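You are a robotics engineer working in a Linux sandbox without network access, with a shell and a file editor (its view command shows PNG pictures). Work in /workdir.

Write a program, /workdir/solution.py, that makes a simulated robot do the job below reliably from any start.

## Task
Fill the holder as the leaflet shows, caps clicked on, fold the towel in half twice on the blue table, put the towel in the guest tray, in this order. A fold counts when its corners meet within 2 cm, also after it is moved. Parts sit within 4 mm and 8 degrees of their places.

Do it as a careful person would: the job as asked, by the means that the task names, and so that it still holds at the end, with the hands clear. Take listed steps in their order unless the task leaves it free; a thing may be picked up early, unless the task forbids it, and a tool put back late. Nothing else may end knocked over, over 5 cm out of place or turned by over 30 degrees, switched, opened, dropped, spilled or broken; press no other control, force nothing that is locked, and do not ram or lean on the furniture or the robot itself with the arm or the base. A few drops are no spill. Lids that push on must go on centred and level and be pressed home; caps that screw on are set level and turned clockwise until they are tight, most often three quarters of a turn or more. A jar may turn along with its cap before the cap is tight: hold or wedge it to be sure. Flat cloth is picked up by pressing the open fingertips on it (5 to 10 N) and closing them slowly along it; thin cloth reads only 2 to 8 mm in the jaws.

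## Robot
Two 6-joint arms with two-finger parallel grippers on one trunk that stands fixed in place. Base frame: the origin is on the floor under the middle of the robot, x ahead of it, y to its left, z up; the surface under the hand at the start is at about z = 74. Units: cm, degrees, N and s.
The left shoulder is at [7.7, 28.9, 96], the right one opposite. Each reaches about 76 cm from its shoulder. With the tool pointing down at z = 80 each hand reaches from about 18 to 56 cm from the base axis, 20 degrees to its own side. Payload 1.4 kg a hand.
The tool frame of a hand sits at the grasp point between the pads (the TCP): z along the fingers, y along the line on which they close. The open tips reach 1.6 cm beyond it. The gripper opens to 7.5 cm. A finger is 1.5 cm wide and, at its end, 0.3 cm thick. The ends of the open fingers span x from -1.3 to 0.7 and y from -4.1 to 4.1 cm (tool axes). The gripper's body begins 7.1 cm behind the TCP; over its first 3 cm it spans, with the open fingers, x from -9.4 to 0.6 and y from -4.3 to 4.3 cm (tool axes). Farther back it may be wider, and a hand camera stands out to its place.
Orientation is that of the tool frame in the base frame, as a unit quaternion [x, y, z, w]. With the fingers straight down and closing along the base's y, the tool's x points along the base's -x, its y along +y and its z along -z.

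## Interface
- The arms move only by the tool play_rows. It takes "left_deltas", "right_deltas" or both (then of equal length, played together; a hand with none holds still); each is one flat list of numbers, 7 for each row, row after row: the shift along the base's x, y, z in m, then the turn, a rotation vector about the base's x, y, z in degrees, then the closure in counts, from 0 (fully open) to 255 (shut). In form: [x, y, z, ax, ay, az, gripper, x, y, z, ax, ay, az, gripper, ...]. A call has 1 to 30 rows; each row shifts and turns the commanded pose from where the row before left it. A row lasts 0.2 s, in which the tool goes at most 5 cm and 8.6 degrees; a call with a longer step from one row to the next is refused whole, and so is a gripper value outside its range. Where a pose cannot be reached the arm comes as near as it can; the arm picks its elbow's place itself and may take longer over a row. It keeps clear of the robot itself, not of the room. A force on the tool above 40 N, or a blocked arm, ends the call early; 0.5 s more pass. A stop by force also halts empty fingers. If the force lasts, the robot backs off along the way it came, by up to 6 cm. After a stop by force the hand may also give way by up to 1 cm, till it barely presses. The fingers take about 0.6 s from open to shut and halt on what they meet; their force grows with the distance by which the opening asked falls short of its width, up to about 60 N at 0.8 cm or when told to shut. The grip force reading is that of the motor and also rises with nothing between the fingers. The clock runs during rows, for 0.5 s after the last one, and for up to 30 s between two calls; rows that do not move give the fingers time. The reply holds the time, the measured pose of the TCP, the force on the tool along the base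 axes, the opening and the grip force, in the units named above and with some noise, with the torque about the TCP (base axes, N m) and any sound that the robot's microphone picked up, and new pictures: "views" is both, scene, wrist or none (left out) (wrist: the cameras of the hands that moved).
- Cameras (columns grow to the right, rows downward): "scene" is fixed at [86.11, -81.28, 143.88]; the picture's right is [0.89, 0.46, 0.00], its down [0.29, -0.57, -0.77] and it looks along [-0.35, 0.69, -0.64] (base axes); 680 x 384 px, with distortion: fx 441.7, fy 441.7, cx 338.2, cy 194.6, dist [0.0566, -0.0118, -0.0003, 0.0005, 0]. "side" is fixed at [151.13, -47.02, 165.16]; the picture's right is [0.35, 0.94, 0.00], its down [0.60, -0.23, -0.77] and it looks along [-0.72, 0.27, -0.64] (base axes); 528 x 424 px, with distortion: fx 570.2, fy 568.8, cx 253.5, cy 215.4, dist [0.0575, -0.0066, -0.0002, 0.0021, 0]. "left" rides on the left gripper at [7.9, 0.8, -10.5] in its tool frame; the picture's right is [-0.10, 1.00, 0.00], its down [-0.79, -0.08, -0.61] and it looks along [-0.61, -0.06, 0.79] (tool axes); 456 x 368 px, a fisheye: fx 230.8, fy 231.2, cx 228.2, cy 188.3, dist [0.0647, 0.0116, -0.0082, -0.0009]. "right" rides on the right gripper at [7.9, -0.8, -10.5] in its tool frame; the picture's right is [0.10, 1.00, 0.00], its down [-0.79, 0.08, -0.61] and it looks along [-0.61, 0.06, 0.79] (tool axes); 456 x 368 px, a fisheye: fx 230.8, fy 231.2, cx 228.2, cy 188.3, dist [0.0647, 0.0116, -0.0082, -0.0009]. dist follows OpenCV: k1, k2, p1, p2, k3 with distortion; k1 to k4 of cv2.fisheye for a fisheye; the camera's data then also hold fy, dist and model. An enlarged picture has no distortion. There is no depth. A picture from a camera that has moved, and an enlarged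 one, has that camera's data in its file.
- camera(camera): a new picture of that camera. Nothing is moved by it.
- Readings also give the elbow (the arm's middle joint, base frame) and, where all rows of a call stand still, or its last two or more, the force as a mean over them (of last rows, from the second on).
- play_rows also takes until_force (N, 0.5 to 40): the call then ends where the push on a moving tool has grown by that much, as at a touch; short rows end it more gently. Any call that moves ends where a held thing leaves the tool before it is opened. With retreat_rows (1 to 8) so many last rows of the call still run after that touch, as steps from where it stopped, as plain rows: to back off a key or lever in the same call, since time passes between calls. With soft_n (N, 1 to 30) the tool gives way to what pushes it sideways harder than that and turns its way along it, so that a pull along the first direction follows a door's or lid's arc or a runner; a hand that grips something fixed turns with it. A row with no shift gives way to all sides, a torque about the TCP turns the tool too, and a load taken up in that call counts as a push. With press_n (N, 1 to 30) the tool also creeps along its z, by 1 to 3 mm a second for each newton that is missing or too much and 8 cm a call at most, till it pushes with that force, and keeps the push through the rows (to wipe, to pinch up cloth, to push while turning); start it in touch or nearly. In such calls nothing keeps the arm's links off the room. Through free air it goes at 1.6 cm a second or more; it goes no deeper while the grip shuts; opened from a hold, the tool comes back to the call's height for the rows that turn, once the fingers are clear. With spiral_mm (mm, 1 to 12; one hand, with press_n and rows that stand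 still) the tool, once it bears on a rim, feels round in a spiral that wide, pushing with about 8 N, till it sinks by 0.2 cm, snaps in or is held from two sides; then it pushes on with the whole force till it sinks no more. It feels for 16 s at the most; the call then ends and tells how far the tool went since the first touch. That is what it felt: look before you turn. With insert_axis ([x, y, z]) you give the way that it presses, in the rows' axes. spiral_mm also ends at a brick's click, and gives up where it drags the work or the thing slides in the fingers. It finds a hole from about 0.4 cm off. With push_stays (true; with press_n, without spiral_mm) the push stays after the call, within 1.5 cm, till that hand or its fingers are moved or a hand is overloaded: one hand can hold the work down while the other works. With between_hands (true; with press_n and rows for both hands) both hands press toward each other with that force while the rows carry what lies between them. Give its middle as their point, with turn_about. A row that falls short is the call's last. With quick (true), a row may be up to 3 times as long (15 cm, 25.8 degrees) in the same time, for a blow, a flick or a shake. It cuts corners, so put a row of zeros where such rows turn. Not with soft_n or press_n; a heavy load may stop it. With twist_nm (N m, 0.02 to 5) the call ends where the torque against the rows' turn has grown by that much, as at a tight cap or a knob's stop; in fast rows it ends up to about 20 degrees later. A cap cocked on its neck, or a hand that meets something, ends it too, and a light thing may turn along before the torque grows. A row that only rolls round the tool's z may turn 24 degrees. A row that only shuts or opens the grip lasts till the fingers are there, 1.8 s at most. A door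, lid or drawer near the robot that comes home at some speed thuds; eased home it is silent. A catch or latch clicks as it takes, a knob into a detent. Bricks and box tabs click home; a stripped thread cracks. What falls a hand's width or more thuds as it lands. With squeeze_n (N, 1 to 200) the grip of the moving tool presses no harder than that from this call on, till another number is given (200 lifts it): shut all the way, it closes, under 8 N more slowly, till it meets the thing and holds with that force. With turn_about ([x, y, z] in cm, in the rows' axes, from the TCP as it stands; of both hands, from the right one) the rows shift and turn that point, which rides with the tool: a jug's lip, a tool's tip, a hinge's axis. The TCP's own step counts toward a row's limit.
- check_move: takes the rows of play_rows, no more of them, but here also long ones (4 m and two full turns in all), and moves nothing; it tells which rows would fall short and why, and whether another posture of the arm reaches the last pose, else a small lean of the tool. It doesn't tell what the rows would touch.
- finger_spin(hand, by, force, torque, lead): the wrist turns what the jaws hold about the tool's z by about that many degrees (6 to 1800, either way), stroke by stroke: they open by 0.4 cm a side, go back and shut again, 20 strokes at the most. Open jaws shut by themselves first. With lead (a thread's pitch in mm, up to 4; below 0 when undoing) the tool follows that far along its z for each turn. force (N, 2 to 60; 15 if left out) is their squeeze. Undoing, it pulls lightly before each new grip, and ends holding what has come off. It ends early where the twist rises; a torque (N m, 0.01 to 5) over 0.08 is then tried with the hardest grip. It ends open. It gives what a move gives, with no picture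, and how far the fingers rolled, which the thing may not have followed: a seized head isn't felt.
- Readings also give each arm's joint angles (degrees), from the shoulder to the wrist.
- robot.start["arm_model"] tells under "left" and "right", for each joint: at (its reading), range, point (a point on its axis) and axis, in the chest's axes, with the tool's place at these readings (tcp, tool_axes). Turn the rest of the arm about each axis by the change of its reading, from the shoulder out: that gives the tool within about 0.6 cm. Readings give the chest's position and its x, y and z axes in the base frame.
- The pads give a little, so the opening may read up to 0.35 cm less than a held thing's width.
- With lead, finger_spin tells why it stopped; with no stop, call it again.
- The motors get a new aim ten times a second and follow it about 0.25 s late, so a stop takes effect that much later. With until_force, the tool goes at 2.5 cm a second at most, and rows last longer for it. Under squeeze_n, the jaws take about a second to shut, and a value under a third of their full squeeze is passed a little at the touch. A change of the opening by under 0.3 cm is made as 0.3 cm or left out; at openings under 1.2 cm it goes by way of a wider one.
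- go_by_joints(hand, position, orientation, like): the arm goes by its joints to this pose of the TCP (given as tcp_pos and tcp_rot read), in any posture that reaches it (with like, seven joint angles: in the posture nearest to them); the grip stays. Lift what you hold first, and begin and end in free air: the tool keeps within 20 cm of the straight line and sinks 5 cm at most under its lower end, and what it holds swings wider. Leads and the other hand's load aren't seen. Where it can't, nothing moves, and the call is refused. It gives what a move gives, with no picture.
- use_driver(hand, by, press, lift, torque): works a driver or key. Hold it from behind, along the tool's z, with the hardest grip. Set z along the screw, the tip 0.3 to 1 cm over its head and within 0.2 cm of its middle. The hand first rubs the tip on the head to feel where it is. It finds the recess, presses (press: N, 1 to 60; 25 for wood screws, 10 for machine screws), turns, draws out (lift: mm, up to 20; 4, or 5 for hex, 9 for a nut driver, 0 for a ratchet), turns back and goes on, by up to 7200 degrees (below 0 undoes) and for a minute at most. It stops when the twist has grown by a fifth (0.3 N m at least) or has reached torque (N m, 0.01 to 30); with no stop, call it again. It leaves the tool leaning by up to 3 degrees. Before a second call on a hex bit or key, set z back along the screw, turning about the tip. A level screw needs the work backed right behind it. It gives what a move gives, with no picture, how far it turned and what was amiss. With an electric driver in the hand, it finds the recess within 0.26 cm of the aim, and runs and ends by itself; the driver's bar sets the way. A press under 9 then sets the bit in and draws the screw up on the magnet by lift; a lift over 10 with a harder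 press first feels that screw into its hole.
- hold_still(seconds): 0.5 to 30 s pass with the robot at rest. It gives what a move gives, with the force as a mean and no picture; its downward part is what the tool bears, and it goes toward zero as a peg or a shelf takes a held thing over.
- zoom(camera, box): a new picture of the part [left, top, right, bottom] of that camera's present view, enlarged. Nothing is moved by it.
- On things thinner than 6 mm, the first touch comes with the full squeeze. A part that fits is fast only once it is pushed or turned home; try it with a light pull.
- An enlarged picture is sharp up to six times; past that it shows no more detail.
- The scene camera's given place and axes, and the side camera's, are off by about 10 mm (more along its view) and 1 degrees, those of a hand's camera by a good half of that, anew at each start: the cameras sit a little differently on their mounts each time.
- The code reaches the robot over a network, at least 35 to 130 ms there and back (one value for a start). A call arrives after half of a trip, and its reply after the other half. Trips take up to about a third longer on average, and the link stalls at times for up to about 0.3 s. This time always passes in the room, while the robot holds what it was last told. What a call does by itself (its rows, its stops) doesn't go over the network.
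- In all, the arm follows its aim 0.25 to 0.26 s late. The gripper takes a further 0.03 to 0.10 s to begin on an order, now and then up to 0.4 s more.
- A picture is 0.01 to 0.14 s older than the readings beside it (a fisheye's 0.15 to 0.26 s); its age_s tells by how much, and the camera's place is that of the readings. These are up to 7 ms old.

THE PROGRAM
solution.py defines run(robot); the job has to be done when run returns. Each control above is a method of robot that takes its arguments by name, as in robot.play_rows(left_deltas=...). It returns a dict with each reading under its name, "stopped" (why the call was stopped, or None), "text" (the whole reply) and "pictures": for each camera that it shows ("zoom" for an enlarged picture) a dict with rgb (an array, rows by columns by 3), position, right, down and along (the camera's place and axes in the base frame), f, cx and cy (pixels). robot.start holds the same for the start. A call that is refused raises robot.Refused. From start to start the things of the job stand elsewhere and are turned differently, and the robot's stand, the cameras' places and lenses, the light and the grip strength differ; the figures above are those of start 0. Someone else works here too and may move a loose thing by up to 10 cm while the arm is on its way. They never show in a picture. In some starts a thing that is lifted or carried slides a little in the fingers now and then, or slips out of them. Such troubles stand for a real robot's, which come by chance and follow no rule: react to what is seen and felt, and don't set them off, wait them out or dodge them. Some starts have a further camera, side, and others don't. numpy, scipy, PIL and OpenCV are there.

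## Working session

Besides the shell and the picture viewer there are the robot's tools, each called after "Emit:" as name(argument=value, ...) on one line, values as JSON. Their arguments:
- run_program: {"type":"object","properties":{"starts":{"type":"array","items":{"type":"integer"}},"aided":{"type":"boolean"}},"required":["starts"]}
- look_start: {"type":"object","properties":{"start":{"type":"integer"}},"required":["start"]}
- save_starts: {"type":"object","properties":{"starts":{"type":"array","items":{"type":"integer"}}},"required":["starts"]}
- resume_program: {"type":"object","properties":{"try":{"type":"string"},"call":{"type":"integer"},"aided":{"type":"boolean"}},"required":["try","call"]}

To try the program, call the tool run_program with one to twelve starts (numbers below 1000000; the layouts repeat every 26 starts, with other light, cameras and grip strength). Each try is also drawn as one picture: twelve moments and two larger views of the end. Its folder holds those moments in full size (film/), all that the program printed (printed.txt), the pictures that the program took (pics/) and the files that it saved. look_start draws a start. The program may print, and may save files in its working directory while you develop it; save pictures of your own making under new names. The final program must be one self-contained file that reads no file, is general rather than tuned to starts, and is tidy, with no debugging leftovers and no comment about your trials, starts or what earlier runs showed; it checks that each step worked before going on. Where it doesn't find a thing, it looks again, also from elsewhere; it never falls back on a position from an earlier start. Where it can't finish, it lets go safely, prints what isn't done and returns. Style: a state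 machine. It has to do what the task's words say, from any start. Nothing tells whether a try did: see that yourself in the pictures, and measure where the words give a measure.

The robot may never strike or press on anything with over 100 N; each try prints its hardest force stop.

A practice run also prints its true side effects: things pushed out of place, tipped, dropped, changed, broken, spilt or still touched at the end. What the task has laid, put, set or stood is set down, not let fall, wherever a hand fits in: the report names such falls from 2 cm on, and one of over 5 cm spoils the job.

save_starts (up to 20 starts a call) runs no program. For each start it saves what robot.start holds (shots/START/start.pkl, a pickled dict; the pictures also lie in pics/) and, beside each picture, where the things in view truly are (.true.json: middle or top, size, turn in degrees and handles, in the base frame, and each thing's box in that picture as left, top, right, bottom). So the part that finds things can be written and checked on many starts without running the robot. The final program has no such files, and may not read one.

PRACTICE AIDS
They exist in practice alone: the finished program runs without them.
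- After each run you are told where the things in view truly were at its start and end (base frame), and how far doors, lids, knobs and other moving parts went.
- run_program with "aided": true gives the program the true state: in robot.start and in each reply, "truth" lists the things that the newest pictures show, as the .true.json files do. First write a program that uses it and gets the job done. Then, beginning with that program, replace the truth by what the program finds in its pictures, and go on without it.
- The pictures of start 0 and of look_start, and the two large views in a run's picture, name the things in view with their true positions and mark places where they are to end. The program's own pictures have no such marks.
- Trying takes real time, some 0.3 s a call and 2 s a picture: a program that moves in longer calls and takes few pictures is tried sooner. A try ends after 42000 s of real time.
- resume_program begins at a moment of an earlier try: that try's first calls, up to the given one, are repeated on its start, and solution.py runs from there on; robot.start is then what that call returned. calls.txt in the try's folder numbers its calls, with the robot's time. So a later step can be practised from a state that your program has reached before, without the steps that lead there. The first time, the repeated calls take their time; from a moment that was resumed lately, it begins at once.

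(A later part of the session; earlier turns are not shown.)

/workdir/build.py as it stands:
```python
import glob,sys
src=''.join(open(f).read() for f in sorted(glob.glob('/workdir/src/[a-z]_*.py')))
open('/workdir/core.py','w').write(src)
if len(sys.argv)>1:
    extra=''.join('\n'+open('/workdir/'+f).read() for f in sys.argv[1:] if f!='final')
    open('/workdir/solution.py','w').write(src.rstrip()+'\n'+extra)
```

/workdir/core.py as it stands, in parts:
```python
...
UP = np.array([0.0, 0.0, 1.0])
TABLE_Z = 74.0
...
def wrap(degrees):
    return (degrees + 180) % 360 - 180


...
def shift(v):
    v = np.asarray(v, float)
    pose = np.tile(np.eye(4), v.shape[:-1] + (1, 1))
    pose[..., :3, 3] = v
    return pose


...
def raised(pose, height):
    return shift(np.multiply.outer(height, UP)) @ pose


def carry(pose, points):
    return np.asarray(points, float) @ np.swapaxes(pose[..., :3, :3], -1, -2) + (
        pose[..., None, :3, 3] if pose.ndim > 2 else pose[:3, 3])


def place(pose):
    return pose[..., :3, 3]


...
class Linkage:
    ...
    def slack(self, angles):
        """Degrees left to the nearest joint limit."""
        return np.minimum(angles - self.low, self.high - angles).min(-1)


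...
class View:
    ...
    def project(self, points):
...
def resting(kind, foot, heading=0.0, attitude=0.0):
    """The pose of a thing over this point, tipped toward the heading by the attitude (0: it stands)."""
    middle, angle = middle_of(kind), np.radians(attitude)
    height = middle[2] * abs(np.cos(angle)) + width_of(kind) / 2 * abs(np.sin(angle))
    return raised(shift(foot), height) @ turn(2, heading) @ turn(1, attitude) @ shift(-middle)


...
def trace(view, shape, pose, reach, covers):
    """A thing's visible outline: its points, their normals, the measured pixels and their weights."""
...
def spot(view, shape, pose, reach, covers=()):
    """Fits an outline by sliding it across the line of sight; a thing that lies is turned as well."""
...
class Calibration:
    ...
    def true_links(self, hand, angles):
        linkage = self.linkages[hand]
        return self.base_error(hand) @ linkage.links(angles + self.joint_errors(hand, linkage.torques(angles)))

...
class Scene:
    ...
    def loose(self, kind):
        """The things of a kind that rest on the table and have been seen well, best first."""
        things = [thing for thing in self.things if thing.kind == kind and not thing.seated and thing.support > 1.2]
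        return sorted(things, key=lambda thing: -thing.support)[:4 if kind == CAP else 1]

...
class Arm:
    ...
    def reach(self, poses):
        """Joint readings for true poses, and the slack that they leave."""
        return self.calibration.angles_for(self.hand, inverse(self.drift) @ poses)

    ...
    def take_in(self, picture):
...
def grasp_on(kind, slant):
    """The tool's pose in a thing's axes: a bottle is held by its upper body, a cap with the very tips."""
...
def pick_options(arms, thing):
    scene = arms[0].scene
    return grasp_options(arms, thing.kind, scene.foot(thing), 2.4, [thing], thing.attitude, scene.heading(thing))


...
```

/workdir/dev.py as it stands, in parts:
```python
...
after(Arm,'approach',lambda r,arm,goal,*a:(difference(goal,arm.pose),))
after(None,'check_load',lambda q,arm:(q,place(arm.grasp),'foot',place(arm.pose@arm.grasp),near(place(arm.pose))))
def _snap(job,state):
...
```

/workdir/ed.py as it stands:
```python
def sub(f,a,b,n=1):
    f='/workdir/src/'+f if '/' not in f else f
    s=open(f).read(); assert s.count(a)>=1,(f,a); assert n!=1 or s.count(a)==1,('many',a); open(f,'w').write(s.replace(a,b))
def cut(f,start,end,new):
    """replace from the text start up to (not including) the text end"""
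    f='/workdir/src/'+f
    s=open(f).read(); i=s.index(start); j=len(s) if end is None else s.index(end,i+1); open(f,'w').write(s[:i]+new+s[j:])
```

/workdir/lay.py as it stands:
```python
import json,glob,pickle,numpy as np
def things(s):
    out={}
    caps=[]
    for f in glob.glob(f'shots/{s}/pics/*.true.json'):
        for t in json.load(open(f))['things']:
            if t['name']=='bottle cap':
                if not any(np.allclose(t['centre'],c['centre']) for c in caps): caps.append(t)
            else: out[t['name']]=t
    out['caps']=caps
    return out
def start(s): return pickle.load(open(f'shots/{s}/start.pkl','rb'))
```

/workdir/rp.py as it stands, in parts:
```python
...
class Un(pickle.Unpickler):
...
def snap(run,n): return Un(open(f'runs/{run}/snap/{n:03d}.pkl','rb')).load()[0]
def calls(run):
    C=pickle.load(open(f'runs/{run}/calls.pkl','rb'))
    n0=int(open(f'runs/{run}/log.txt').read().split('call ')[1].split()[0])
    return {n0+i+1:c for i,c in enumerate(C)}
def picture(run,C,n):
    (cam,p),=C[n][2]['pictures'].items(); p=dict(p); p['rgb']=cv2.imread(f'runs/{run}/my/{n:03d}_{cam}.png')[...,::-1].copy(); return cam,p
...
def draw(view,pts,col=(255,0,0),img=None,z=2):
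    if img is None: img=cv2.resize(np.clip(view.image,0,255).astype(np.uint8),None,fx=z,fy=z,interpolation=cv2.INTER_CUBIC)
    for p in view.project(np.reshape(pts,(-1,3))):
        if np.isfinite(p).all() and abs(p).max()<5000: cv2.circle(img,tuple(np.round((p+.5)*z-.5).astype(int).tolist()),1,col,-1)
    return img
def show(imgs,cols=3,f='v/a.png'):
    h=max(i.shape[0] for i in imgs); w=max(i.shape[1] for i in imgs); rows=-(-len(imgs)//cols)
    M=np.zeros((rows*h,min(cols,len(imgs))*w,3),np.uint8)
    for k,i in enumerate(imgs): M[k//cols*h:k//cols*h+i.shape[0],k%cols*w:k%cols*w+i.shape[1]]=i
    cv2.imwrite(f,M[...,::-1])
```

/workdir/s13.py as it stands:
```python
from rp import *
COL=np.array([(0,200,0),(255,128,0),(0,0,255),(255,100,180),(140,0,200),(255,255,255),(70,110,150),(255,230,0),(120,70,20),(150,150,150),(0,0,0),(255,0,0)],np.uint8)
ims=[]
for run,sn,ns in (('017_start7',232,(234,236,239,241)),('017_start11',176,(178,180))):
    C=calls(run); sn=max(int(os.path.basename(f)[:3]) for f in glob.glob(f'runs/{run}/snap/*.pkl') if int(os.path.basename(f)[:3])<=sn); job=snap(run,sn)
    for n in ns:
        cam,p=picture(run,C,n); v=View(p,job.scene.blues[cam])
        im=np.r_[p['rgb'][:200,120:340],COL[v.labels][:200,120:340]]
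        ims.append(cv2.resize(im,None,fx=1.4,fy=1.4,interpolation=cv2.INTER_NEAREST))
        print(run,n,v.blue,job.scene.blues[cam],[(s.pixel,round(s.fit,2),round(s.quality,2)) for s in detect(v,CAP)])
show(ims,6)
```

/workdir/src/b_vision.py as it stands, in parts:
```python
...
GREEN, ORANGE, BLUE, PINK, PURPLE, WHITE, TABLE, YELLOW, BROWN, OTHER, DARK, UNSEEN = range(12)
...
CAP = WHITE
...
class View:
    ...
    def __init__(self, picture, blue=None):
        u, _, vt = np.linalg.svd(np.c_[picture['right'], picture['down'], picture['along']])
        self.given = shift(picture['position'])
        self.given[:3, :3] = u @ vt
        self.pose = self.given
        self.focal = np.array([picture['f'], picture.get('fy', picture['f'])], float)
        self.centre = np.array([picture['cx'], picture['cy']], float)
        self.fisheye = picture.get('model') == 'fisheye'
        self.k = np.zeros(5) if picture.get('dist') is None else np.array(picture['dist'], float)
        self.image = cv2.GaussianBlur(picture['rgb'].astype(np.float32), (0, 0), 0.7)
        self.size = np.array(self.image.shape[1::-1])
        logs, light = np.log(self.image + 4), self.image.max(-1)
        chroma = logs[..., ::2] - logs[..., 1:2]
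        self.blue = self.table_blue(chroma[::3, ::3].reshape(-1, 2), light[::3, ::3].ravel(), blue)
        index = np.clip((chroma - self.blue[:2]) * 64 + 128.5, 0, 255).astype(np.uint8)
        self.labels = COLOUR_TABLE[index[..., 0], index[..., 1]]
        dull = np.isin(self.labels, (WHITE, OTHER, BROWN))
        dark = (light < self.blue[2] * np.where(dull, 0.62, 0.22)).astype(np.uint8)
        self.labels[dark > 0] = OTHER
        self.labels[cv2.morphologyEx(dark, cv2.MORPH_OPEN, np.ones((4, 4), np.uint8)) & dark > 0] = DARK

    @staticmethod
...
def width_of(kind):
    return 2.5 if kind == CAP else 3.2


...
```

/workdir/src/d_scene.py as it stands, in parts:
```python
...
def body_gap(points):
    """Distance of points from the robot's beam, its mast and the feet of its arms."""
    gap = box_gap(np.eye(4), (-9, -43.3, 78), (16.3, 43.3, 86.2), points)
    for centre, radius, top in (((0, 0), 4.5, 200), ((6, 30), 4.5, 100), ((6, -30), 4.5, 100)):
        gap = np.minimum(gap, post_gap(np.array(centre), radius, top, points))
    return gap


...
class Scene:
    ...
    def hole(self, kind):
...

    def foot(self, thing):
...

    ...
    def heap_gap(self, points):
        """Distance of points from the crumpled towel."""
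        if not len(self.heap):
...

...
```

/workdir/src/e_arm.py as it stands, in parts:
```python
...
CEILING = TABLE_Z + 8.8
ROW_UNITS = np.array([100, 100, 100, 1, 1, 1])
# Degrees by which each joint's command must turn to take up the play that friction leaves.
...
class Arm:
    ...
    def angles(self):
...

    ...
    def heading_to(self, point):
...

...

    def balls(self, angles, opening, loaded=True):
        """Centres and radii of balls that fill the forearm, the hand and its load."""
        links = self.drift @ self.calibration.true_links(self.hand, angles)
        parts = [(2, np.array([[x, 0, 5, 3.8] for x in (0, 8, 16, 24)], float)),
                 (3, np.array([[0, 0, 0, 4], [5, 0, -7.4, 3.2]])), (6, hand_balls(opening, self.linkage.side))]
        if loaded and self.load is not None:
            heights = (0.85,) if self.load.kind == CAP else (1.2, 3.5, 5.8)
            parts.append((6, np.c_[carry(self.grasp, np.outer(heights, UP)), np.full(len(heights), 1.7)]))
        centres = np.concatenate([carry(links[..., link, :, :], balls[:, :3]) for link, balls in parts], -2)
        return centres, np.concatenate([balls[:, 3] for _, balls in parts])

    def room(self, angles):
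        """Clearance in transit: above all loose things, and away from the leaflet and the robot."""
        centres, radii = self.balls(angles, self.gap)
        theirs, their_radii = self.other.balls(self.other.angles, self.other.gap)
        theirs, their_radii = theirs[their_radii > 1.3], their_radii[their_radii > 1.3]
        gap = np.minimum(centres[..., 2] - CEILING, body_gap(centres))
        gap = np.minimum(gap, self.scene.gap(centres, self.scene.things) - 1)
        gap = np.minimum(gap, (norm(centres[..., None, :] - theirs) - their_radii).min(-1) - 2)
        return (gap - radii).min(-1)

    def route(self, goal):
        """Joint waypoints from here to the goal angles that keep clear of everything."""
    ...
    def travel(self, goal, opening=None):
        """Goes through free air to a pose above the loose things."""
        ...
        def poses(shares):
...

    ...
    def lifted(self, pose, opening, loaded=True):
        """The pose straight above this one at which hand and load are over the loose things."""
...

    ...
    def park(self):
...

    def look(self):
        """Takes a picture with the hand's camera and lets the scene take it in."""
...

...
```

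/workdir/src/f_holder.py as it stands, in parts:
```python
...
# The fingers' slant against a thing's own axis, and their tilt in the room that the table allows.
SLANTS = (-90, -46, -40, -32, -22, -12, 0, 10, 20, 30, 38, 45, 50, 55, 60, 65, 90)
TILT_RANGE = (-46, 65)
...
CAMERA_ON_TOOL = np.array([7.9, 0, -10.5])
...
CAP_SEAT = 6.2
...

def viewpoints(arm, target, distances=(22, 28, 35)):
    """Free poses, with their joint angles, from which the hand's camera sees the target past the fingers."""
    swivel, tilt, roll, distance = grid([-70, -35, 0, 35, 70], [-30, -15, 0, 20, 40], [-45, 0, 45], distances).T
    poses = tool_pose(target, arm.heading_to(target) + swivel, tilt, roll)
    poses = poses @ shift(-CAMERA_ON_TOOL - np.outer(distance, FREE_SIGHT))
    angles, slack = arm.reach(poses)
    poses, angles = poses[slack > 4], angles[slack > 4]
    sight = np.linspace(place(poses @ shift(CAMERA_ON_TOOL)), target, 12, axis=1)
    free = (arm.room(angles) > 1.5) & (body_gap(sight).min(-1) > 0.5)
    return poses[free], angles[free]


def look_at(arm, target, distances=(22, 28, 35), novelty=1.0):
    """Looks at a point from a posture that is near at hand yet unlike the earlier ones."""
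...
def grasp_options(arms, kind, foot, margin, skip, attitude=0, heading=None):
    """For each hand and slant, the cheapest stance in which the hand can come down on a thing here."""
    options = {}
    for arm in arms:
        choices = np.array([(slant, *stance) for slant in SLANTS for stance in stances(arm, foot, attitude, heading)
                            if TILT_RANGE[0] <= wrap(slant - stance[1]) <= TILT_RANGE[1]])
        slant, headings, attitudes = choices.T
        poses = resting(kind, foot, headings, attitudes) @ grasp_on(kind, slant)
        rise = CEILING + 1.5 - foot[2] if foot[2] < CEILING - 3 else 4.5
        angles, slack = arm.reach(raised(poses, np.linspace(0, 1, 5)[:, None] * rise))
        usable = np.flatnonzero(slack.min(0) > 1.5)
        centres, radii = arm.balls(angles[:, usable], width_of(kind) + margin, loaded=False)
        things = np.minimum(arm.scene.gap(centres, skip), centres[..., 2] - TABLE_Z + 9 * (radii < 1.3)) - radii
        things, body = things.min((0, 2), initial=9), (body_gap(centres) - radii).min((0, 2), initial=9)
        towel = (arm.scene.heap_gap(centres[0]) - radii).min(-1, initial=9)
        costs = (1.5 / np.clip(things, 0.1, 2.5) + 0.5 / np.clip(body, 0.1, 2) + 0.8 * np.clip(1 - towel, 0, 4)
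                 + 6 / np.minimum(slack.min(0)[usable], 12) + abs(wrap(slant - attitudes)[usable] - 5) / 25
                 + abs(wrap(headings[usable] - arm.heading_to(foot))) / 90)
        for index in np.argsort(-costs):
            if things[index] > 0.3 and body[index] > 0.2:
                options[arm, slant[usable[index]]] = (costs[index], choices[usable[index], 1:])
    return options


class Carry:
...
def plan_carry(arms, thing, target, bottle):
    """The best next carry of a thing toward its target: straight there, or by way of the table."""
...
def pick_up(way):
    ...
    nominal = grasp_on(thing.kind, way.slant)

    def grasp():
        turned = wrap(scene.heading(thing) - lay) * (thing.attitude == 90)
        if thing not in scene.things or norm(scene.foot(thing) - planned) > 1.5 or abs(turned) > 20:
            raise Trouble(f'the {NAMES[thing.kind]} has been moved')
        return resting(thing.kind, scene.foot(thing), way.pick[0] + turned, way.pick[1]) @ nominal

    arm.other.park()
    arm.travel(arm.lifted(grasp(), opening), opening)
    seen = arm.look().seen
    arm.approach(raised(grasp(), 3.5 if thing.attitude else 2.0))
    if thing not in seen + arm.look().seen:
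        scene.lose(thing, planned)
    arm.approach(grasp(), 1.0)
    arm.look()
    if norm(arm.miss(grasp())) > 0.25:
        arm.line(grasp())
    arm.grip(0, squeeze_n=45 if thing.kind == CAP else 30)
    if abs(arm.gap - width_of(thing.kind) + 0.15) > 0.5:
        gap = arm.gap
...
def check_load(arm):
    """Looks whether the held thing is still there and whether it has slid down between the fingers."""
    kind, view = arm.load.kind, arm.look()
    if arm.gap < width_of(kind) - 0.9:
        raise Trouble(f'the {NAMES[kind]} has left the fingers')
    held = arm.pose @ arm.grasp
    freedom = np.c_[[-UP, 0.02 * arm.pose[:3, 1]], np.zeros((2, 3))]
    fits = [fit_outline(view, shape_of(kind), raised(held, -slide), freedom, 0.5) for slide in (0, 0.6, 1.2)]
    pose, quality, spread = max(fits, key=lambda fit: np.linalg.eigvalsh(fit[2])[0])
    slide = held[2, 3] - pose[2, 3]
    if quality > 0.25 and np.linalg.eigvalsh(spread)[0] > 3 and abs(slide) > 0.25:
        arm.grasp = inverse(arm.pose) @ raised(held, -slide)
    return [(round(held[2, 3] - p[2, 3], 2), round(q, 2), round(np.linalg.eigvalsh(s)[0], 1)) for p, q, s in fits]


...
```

```bash
cd /workdir && cat > s15.py <<'E'
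import lay,numpy as np
for s in range(26):
    T=lay.things(s); out=[]
    for n,t in [(n,t) for n,t in T.items() if 'bottle' in n and 'holder' not in n]+[('cap',c) for c in T['caps']]:
        c=t['centre']; d=min(np.hypot(c[0]-6,c[1]-30),np.hypot(c[0]-6,c[1]+30))
        if d>64 or (c[0]<24 and abs(c[1])<50): out.append('%s (%.1f,%.1f) d%.1f'%(n[:8],c[0],c[1],d))
    print(s,len(T['caps']),out)
E
python s15.py
```

```text
0 4 ['mini sha (22.2,4.5) d30.2', 'cap (21.5,10.8) d24.7']
1 4 []
2 4 []
3 4 ['mini hai (76.4,18.5) d71.3']
4 4 ['cap (5.5,45.2) d15.2', 'cap (23.6,46.9) d24.4']
5 4 []
6 4 []
7 4 ['cap (21.2,40.0) d18.2']
8 4 ['mini sha (69.6,21.6) d64.2', 'cap (64.5,2.7) d64.6', 'cap (70.8,1.9) d70.6']
9 4 []
10 4 []
11 4 ['cap (20.0,22.1) d16.1', 'cap (22.1,8.8) d26.6']
12 4 []
13 4 []
14 4 []
15 4 ['cap (22.5,15.8) d21.8']
16 4 ['mini hai (21.5,8.5) d26.5']
17 4 ['cap (22.1,14.7) d22.2']
18 4 ['mini hai (18.2,33.6) d12.7']
19 4 []
20 4 []
21 4 []
22 4 ['cap (22.3,21.0) d18.6', 'cap (21.9,36.5) d17.2', 'cap (20.2,8.9) d25.4', 'cap (21.3,-0.1) d33.6']
23 4 []
24 4 []
25 4 []
```

```bash
cd /workdir && cat > e1.py <<'E'
from ed import *
sub('b_vision.py',"""        self.labels[dark > 0] = OTHER
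        self.labels[cv2.morphologyEx(dark, cv2.MORPH_OPEN, np.ones((4, 4), np.uint8)) & dark > 0] = DARK
""","""        thick = cv2.morphologyEx(dark, cv2.MORPH_OPEN, np.ones((4, 4), np.uint8)) & dark
        if self.fisheye:
            # A small dark patch on its own is the shaded side of something white, not a part of the robot.
            _, patches, stats, _ = cv2.connectedComponentsWithStats(dark)
            small = (stats[:, 4] < 1000) & (np.bincount(patches.ravel(), thick.ravel()) > 0)
            dark[small[patches] & (self.labels == WHITE) & (light > 0.2 * self.blue[2])] = 0
        self.labels[dark > 0] = OTHER
        self.labels[thick & dark > 0] = DARK
""")
sub('d_scene.py',"((6, 30), 4.5, 100), ((6, -30), 4.5, 100))","((6.5, 30), 5.4, 103), ((6.5, -30), 5.4, 103))")
sub('e_arm.py','''    def balls(self, angles, opening, loaded=True):
        """Centres and radii of balls that fill the forearm, the hand and its load."""
        links = self.drift @ self.calibration.true_links(self.hand, angles)
''','''    def balls(self, angles, opening, loaded=True, as_read=False):
        """Centres and radii of balls that fill the forearm, the hand and its load."""
        links = self.linkage.links(angles) if as_read else self.drift @ self.calibration.true_links(self.hand, angles)
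''')
sub('e_arm.py','''    def room(self, angles):
''','''    def body_room(self, angles, opening):
        """Clearance from the robot's body, truly and as the robot's own guard reckons it."""
        centres, radii = self.balls(angles, opening)
        guarded = body_gap(self.balls(angles, opening, as_read=True)[0]) - GUARD
        return (np.minimum(body_gap(centres), guarded) - radii).min(-1)

    def room(self, angles):
''')
sub('e_arm.py','''        gap = np.minimum(centres[..., 2] - CEILING, body_gap(centres))
        gap = np.minimum(gap, self.scene.gap(centres, self.scene.things) - 1)
''','''        gap = np.minimum(centres[..., 2] - CEILING, self.scene.gap(centres, self.scene.things) - 1)
''')
sub('e_arm.py','''        return (gap - radii).min(-1)

    def route''','''        return np.minimum((gap - radii).min(-1), self.body_room(angles, self.gap))

    def route''')
sub('e_arm.py','''ROW_UNITS =''','''GUARD = 0.9
ROW_UNITS =''')
sub('f_holder.py',"SLANTS = (-90, -46, -40, -32, -22, -12, 0, 10, 20, 30, 38, 45, 50, 55, 60, 65, 90)","SLANTS = (-90, -46, -40, -32, -22, -12, 0, 10, 20, 30, 38, 45, 50, 52.5, 54.5, 60, 65, 90)")
sub('f_holder.py','''    sight = np.linspace(place(poses @ shift(CAMERA_ON_TOOL)), target, 12, axis=1)
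    free = (arm.room(angles) > 1.5) & (body_gap(sight).min(-1) > 0.5)
''','''    free = (arm.room(angles) > 1.5) & in_sight(poses, target)
''')
sub('f_holder.py','''def viewpoints(''','''def in_sight(poses, target):
    """Whether the hand's camera sees the target past the robot's body."""
    return body_gap(np.linspace(place(poses @ shift(CAMERA_ON_TOOL)), target, 16, axis=-2)).min(-1) > 0.5


def viewpoints(''')
cut('f_holder.py','''        usable = np.flatnonzero(slack.min(0) > 1.5)''','''    return options''','''        slack = np.minimum(slack[:3].min(0), slack.min(0) + 1.2)
        usable = np.flatnonzero(slack > 0.6)
        if not len(usable):
            continue
        opening = width_of(kind) + margin
        centres, radii = arm.balls(angles[:, usable], opening, loaded=False)
        things = np.minimum(arm.scene.gap(centres, skip), centres[..., 2] - TABLE_Z + 0.2 + 9 * (radii < 1.3)) - radii
        things, body = things.min((0, 2)), arm.body_room(angles[:, usable], opening).min(0)
        towel = (arm.scene.heap_gap(centres[0]) - radii).min(-1)
        costs = (1.5 / np.clip(things, 0.1, 2.5) + 0.5 / np.clip(body, 0.1, 2) + 0.8 * np.clip(1 - towel, 0, 4)
                 + 6 / np.clip(slack[usable], 1, 12) + abs(wrap(slant - attitudes)[usable] - 5) / 25
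                 + abs(wrap(headings[usable] - arm.heading_to(foot))) / 90
                 + 6 * ~in_sight(raised(poses[usable], 2.0), foot + UP))
        for index in np.argsort(-costs):
            if things[index] > 0.3 and body[index] > 0.1:
                options[arm, slant[usable[index]]] = (costs[index], choices[usable[index], 1:])
''')
sub('f_holder.py','''    arm.other.park()
    arm.travel(arm.lifted(grasp(), opening), opening)
    seen = arm.look().seen
''','''    arm.other.park()
    view = None if in_sight(raised(grasp(), 2.0), planned + UP) else look_at(arm, planned, novelty=0)
    arm.travel(arm.lifted(grasp(), opening), opening)
    seen = arm.look().seen + (view.seen if view else [])
''')
sub('f_holder.py','''    return [(round(held[2, 3] - p[2, 3], 2), round(q, 2), round(np.linalg.eigvalsh(s)[0], 1)) for p, q, s in fits]
''','')
E
python e1.py && python build.py dev.py && sed -i "s/after(None,'check_load',lambda q,arm:(q,/after(None,'check_load',lambda q,arm:(/" dev.py && python s13.py && cat > s16.py <<'E'
from rp import *
import time
for run in sys.argv[1:]:
    sn=sorted(int(os.path.basename(f)[:3]) for f in glob.glob(f'runs/{run}/snap/*.pkl'))
    for n in sn:
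        job,state,_=Un(open(f'runs/{run}/snap/{n:03d}.pkl','rb')).load()
        if state=='choose' and n>20: break
    sc=job.scene
    print(run,n)
    for t in sc.things:
        if t.support>1.2 and not t.seated:
            tgt=sc.hole(t.kind) if t.kind!=CAP else sc.hole(0)+CAP_SEAT*UP
            t0=time.time(); w=plan_carry(job.arms,t,tgt,None)
            if w is None or w.cost>9 or not w.final: print('  ',t.kind,sc.foot(t)[:2],w and (w.arm.hand,w.slant,w.pick,round(w.cost,1),w.final,w.target),'%.1fs'%(time.time()-t0))
E
python s16.py 017_start{0,3,4,7,8,11}
```

```text
017_start7 234 [ -0.18   0.22 130.71] [ -0.2    0.23 117.03] [(array([223.08,  72.65]), 0.58, 0.52)]
017_start7 236 [ -0.17   0.2  100.31] [ -0.2    0.23 117.03] [(array([225.61, 143.99]), 0.52, 0.44)]
017_start7 239 [ -0.23   0.24 116.67] [ -0.2    0.23 117.03] [(array([229.39,  71.44]), 0.94, 0.85), (array([ 99.09, 177.45]), 0.75, 0.46)]
017_start7 241 [ -0.22   0.24 109.36] [ -0.2    0.23 117.03] [(array([231.13, 105.16]), 0.62, 0.53), (array([ 92.17, 200.78]), 0.73, 0.46)]
017_start11 178 [-0.17  0.14 96.36] [-0.2   0.15 83.97] [(array([226.91,  89.05]), 0.73, 0.64)]
017_start11 180 [-0.18  0.13 81.38] [-0.2   0.15 83.97] [(array([232.79, 114.82]), 0.83, 0.72)]
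017_start0 256
   5 [31.53 20.35] None 0.2s
   5 [20.86 10.48] None 0.2s
   5 [38.97  9.16] None 0.2s
   5 [47.03  2.75] None 0.2s
017_start3 339
017_start4 265
017_start7 288
   5 [25.67 28.28] None 0.2s
   5 [21.35 40.23] None 0.1s
017_start8 315
   5 [70.45  2.09] None 0.1s
017_start11 308
```

```bash
cd /workdir && sed -i "s/if state=='choose' and n>20/if n>15/" s16.py && python s16.py 017_start{0,3,4,7,8,11}; cat > s17.py <<'E'
from rp import *
ims=[]
for run,sn,ns in (('017_start7',232,(234,236)),('017_start11',176,(178,180))):
    C=calls(run); sn=max(int(os.path.basename(f)[:3]) for f in glob.glob(f'runs/{run}/snap/*.pkl') if int(os.path.basename(f)[:3])<=sn); job=snap(run,sn); sc=job.scene
    for n in range(sn+1,max(ns)+1):
        if C[n][0]=='camera':
            cam,p=picture(run,C,n); arm=job.left
            v=arm.take_in(p); t=job.way.thing
            pose,q,s=spot(v,t.shape,sc.pose(t),0.6)
            print(run,n,t in v.seen,q,np.linalg.eigvalsh(s),sc.foot(t))
            pts,nr,meas,w=trace(v,t.shape,pose,4,[])
            im=draw(v,carry(pose,pts),z=6)
            for m,ww in zip(meas,w): cv2.circle(im,tuple(np.round((m+.5)*6-.5).astype(int).tolist()),2,(0,255,0) if ww>.5 else (255,0,255),-1)
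            c=(v.project(place(pose)+.8*UP)*6).astype(int); ims.append(im[c[1]-200:c[1]+200,c[0]-200:c[0]+200])
        else: job.link.readings.update(C[n][2])
show(ims,4)
E
python s17.py
```

```text
017_start0 26
017_start3 26
017_start4 18
017_start7 23
017_start8 26
   5 [70.52  2.2 ] ('left', 54.5, array([-23.31,   0.  ]), 12.8, True, array([61.1 , -5.65, 81.  ])) 0.1s
017_start11 27
   5 [19.89 21.87] None 0.2s
017_start7 234 True 0.8541666666666666 [20.28 20.72] [25.69 28.27 74.  ]
017_start7 236 True 0.8541666666666666 [17.76 23.24] [25.68 28.26 74.  ]
017_start11 178 True 0.7291666666666666 [15.43 19.57] [21.86  8.86 74.  ]
017_start11 180 True 0.875 [20.19 21.81] [21.85  8.87 74.  ]
```

View /workdir/v/a.png

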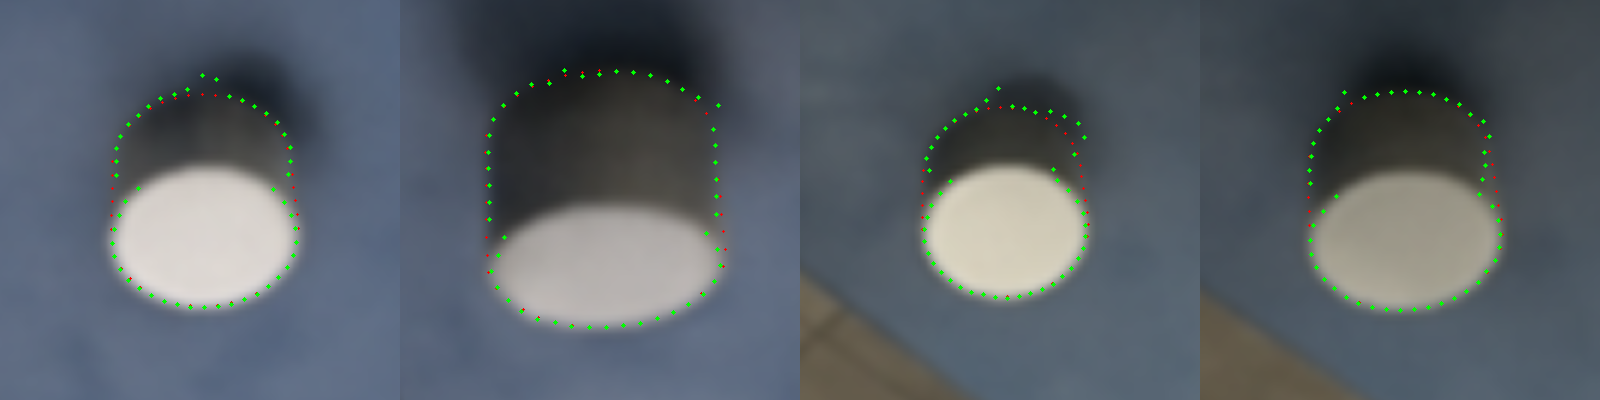

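```bash
cd /workdir && cat > s18.py <<'E'
from rp import *
job=snap('017_start11',27); sc=job.scene
t=[t for t in sc.loose(CAP) if sc.foot(t)[0]<20.5][0]; foot=sc.foot(t); print(foot)
print([(x.kind,sc.foot(x)[:2].round(1),x.support) for x in sc.things])
print({(a.hand,s):v for (a,s),v in pick_options(job.arms,t).items()})
for arm in job.arms[:1]:
  for slant in (-40,-32,-22,-12,0,10):
    for h in arm.heading_to(foot)+np.arange(-105,106,15):
        p=resting(CAP,foot,h,0)@grasp_on(CAP,slant)
        a,sl=arm.reach(raised(p,np.linspace(0,10.3,5)))
        if sl.min()<0.6: continue
        c,r=arm.balls(a,4.9,False)
        b=arm.body_room(a,4.9).min()
        if b>-1: print(arm.hand,slant,round(h),'slack %.1f things %.1f table %.1f body %.2f true %.2f'%(sl.min(),(sc.gap(c,[t])-r).min(),(c[0,:,2]-r-74)[r>1.3].min(),b,(body_gap(c)-r).min()))
E
python s18.py
```

```text
[19.89 21.87 74.  ]
[(0, array([47.8, 29.4]), 9.311986609781735), (2, array([32.9, 15.8]), 6.7015526652242325), (3, array([41.8, 19.7]), 10.27632904771283), (5, array([36.5, 33.4]), 7.0115591397849455), (5, array([22. ,  8.6]), 5.275985354131406), (1, array([30.7, 48.3]), 4.400912383659287), (4, array([26.7, 23.5]), 3.8462283162946767), (5, array([34.1,  7.2]), 7.710829958416189), (5, array([19.9, 21.9]), 3.0502667966567483)]
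{}
left -40 -60 slack 15.6 things -0.1 table 1.3 body -0.92 true 0.64
left -40 -45 slack 14.1 things -0.4 table 1.3 body -0.59 true 0.96
left -40 -30 slack 13.5 things -1.3 table 1.3 body -0.12 true 1.44
left -40 -15 slack 14.0 things -2.6 table 1.3 body 0.48 true 2.05
left -40 0 slack 15.6 things -1.3 table 1.3 body 1.16 true 2.74
left -40 15 slack 18.2 things -1.9 table 1.3 body 0.50 true 2.08
left -40 30 slack 21.6 things -1.4 table 1.3 body -0.11 true 1.47
left -40 45 slack 25.7 things -2.5 table 1.3 body -0.60 true 0.98
left -40 60 slack 30.3 things -1.1 table 1.3 body -0.93 true 0.65
left -32 -60 slack 20.6 things 1.0 table 3.0 body -0.83 true 0.64
left -32 -45 slack 19.2 things -0.3 table 3.0 body -0.49 true 0.97
left -32 -30 slack 18.8 things -1.3 table 3.0 body 0.00 true 1.46
left -32 -15 slack 19.2 things -2.2 table 3.0 body 0.61 true 2.07
left -32 0 slack 20.6 things -1.5 table 3.0 body 1.30 true 2.76
left -32 15 slack 22.7 things -1.5 table 3.0 body 0.64 true 2.09
left -32 30 slack 25.6 things -1.5 table 3.0 body 0.03 true 1.48
left -32 45 slack 29.0 things -2.3 table 3.0 body -0.45 true 0.99
left -32 60 slack 27.9 things -1.1 table 3.0 body -0.78 true 0.65
left -22 -60 slack 26.7 things 0.7 table 4.9 body -0.80 true 0.66
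left -22 -45 slack 25.7 things -0.2 table 4.9 body -0.35 true 0.99
left -22 -30 slack 25.3 things -1.3 table 4.9 body 0.17 true 1.48
left -22 -15 slack 25.7 things -2.5 table 4.9 body 0.79 true 2.10
left -22 0 slack 26.6 things -0.9 table 4.9 body 1.49 true 2.71
left -22 15 slack 28.2 things -1.3 table 4.9 body 0.82 true 2.13
left -22 30 slack 30.2 things -1.1 table 4.9 body 0.22 true 1.51
left -22 45 slack 27.9 things -2.6 table 4.9 body -0.26 true 1.01
left -22 60 slack 21.9 things -1.1 table 4.9 body -0.64 true 0.67
left -12 -45 slack 31.9 things -0.1 table 6.7 body -0.28 true 1.02
left -12 -30 slack 31.8 things -1.3 table 6.7 body 0.33 true 1.52
left -12 -15 slack 31.9 things -2.0 table 6.7 body 0.95 true 1.83
left -12 0 slack 31.3 things -0.8 table 6.7 body 0.97 true 1.83
left -12 15 slack 28.9 things 0.0 table 6.7 body 1.01 true 1.83
left -12 30 slack 25.7 things -1.0 table 6.7 body 0.41 true 1.55
left -12 45 slack 21.7 things -2.0 table 6.7 body -0.16 true 1.04
left 0 0 slack 20.8 things -0.7 table 8.5 body -0.60 true 0.21
left 0 15 slack 19.5 things 0.8 table 8.5 body -0.55 true 0.21
left 0 30 slack 17.7 things -0.9 table 8.5 body -0.49 true 0.21
left 0 45 slack 15.7 things -0.9 table 8.5 body -1.00 true 0.20
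```

```bash
cd /workdir && python build.py dev.py && python -c "import ast;ast.parse(open('solution.py').read())"
```

```text
(no output)
```

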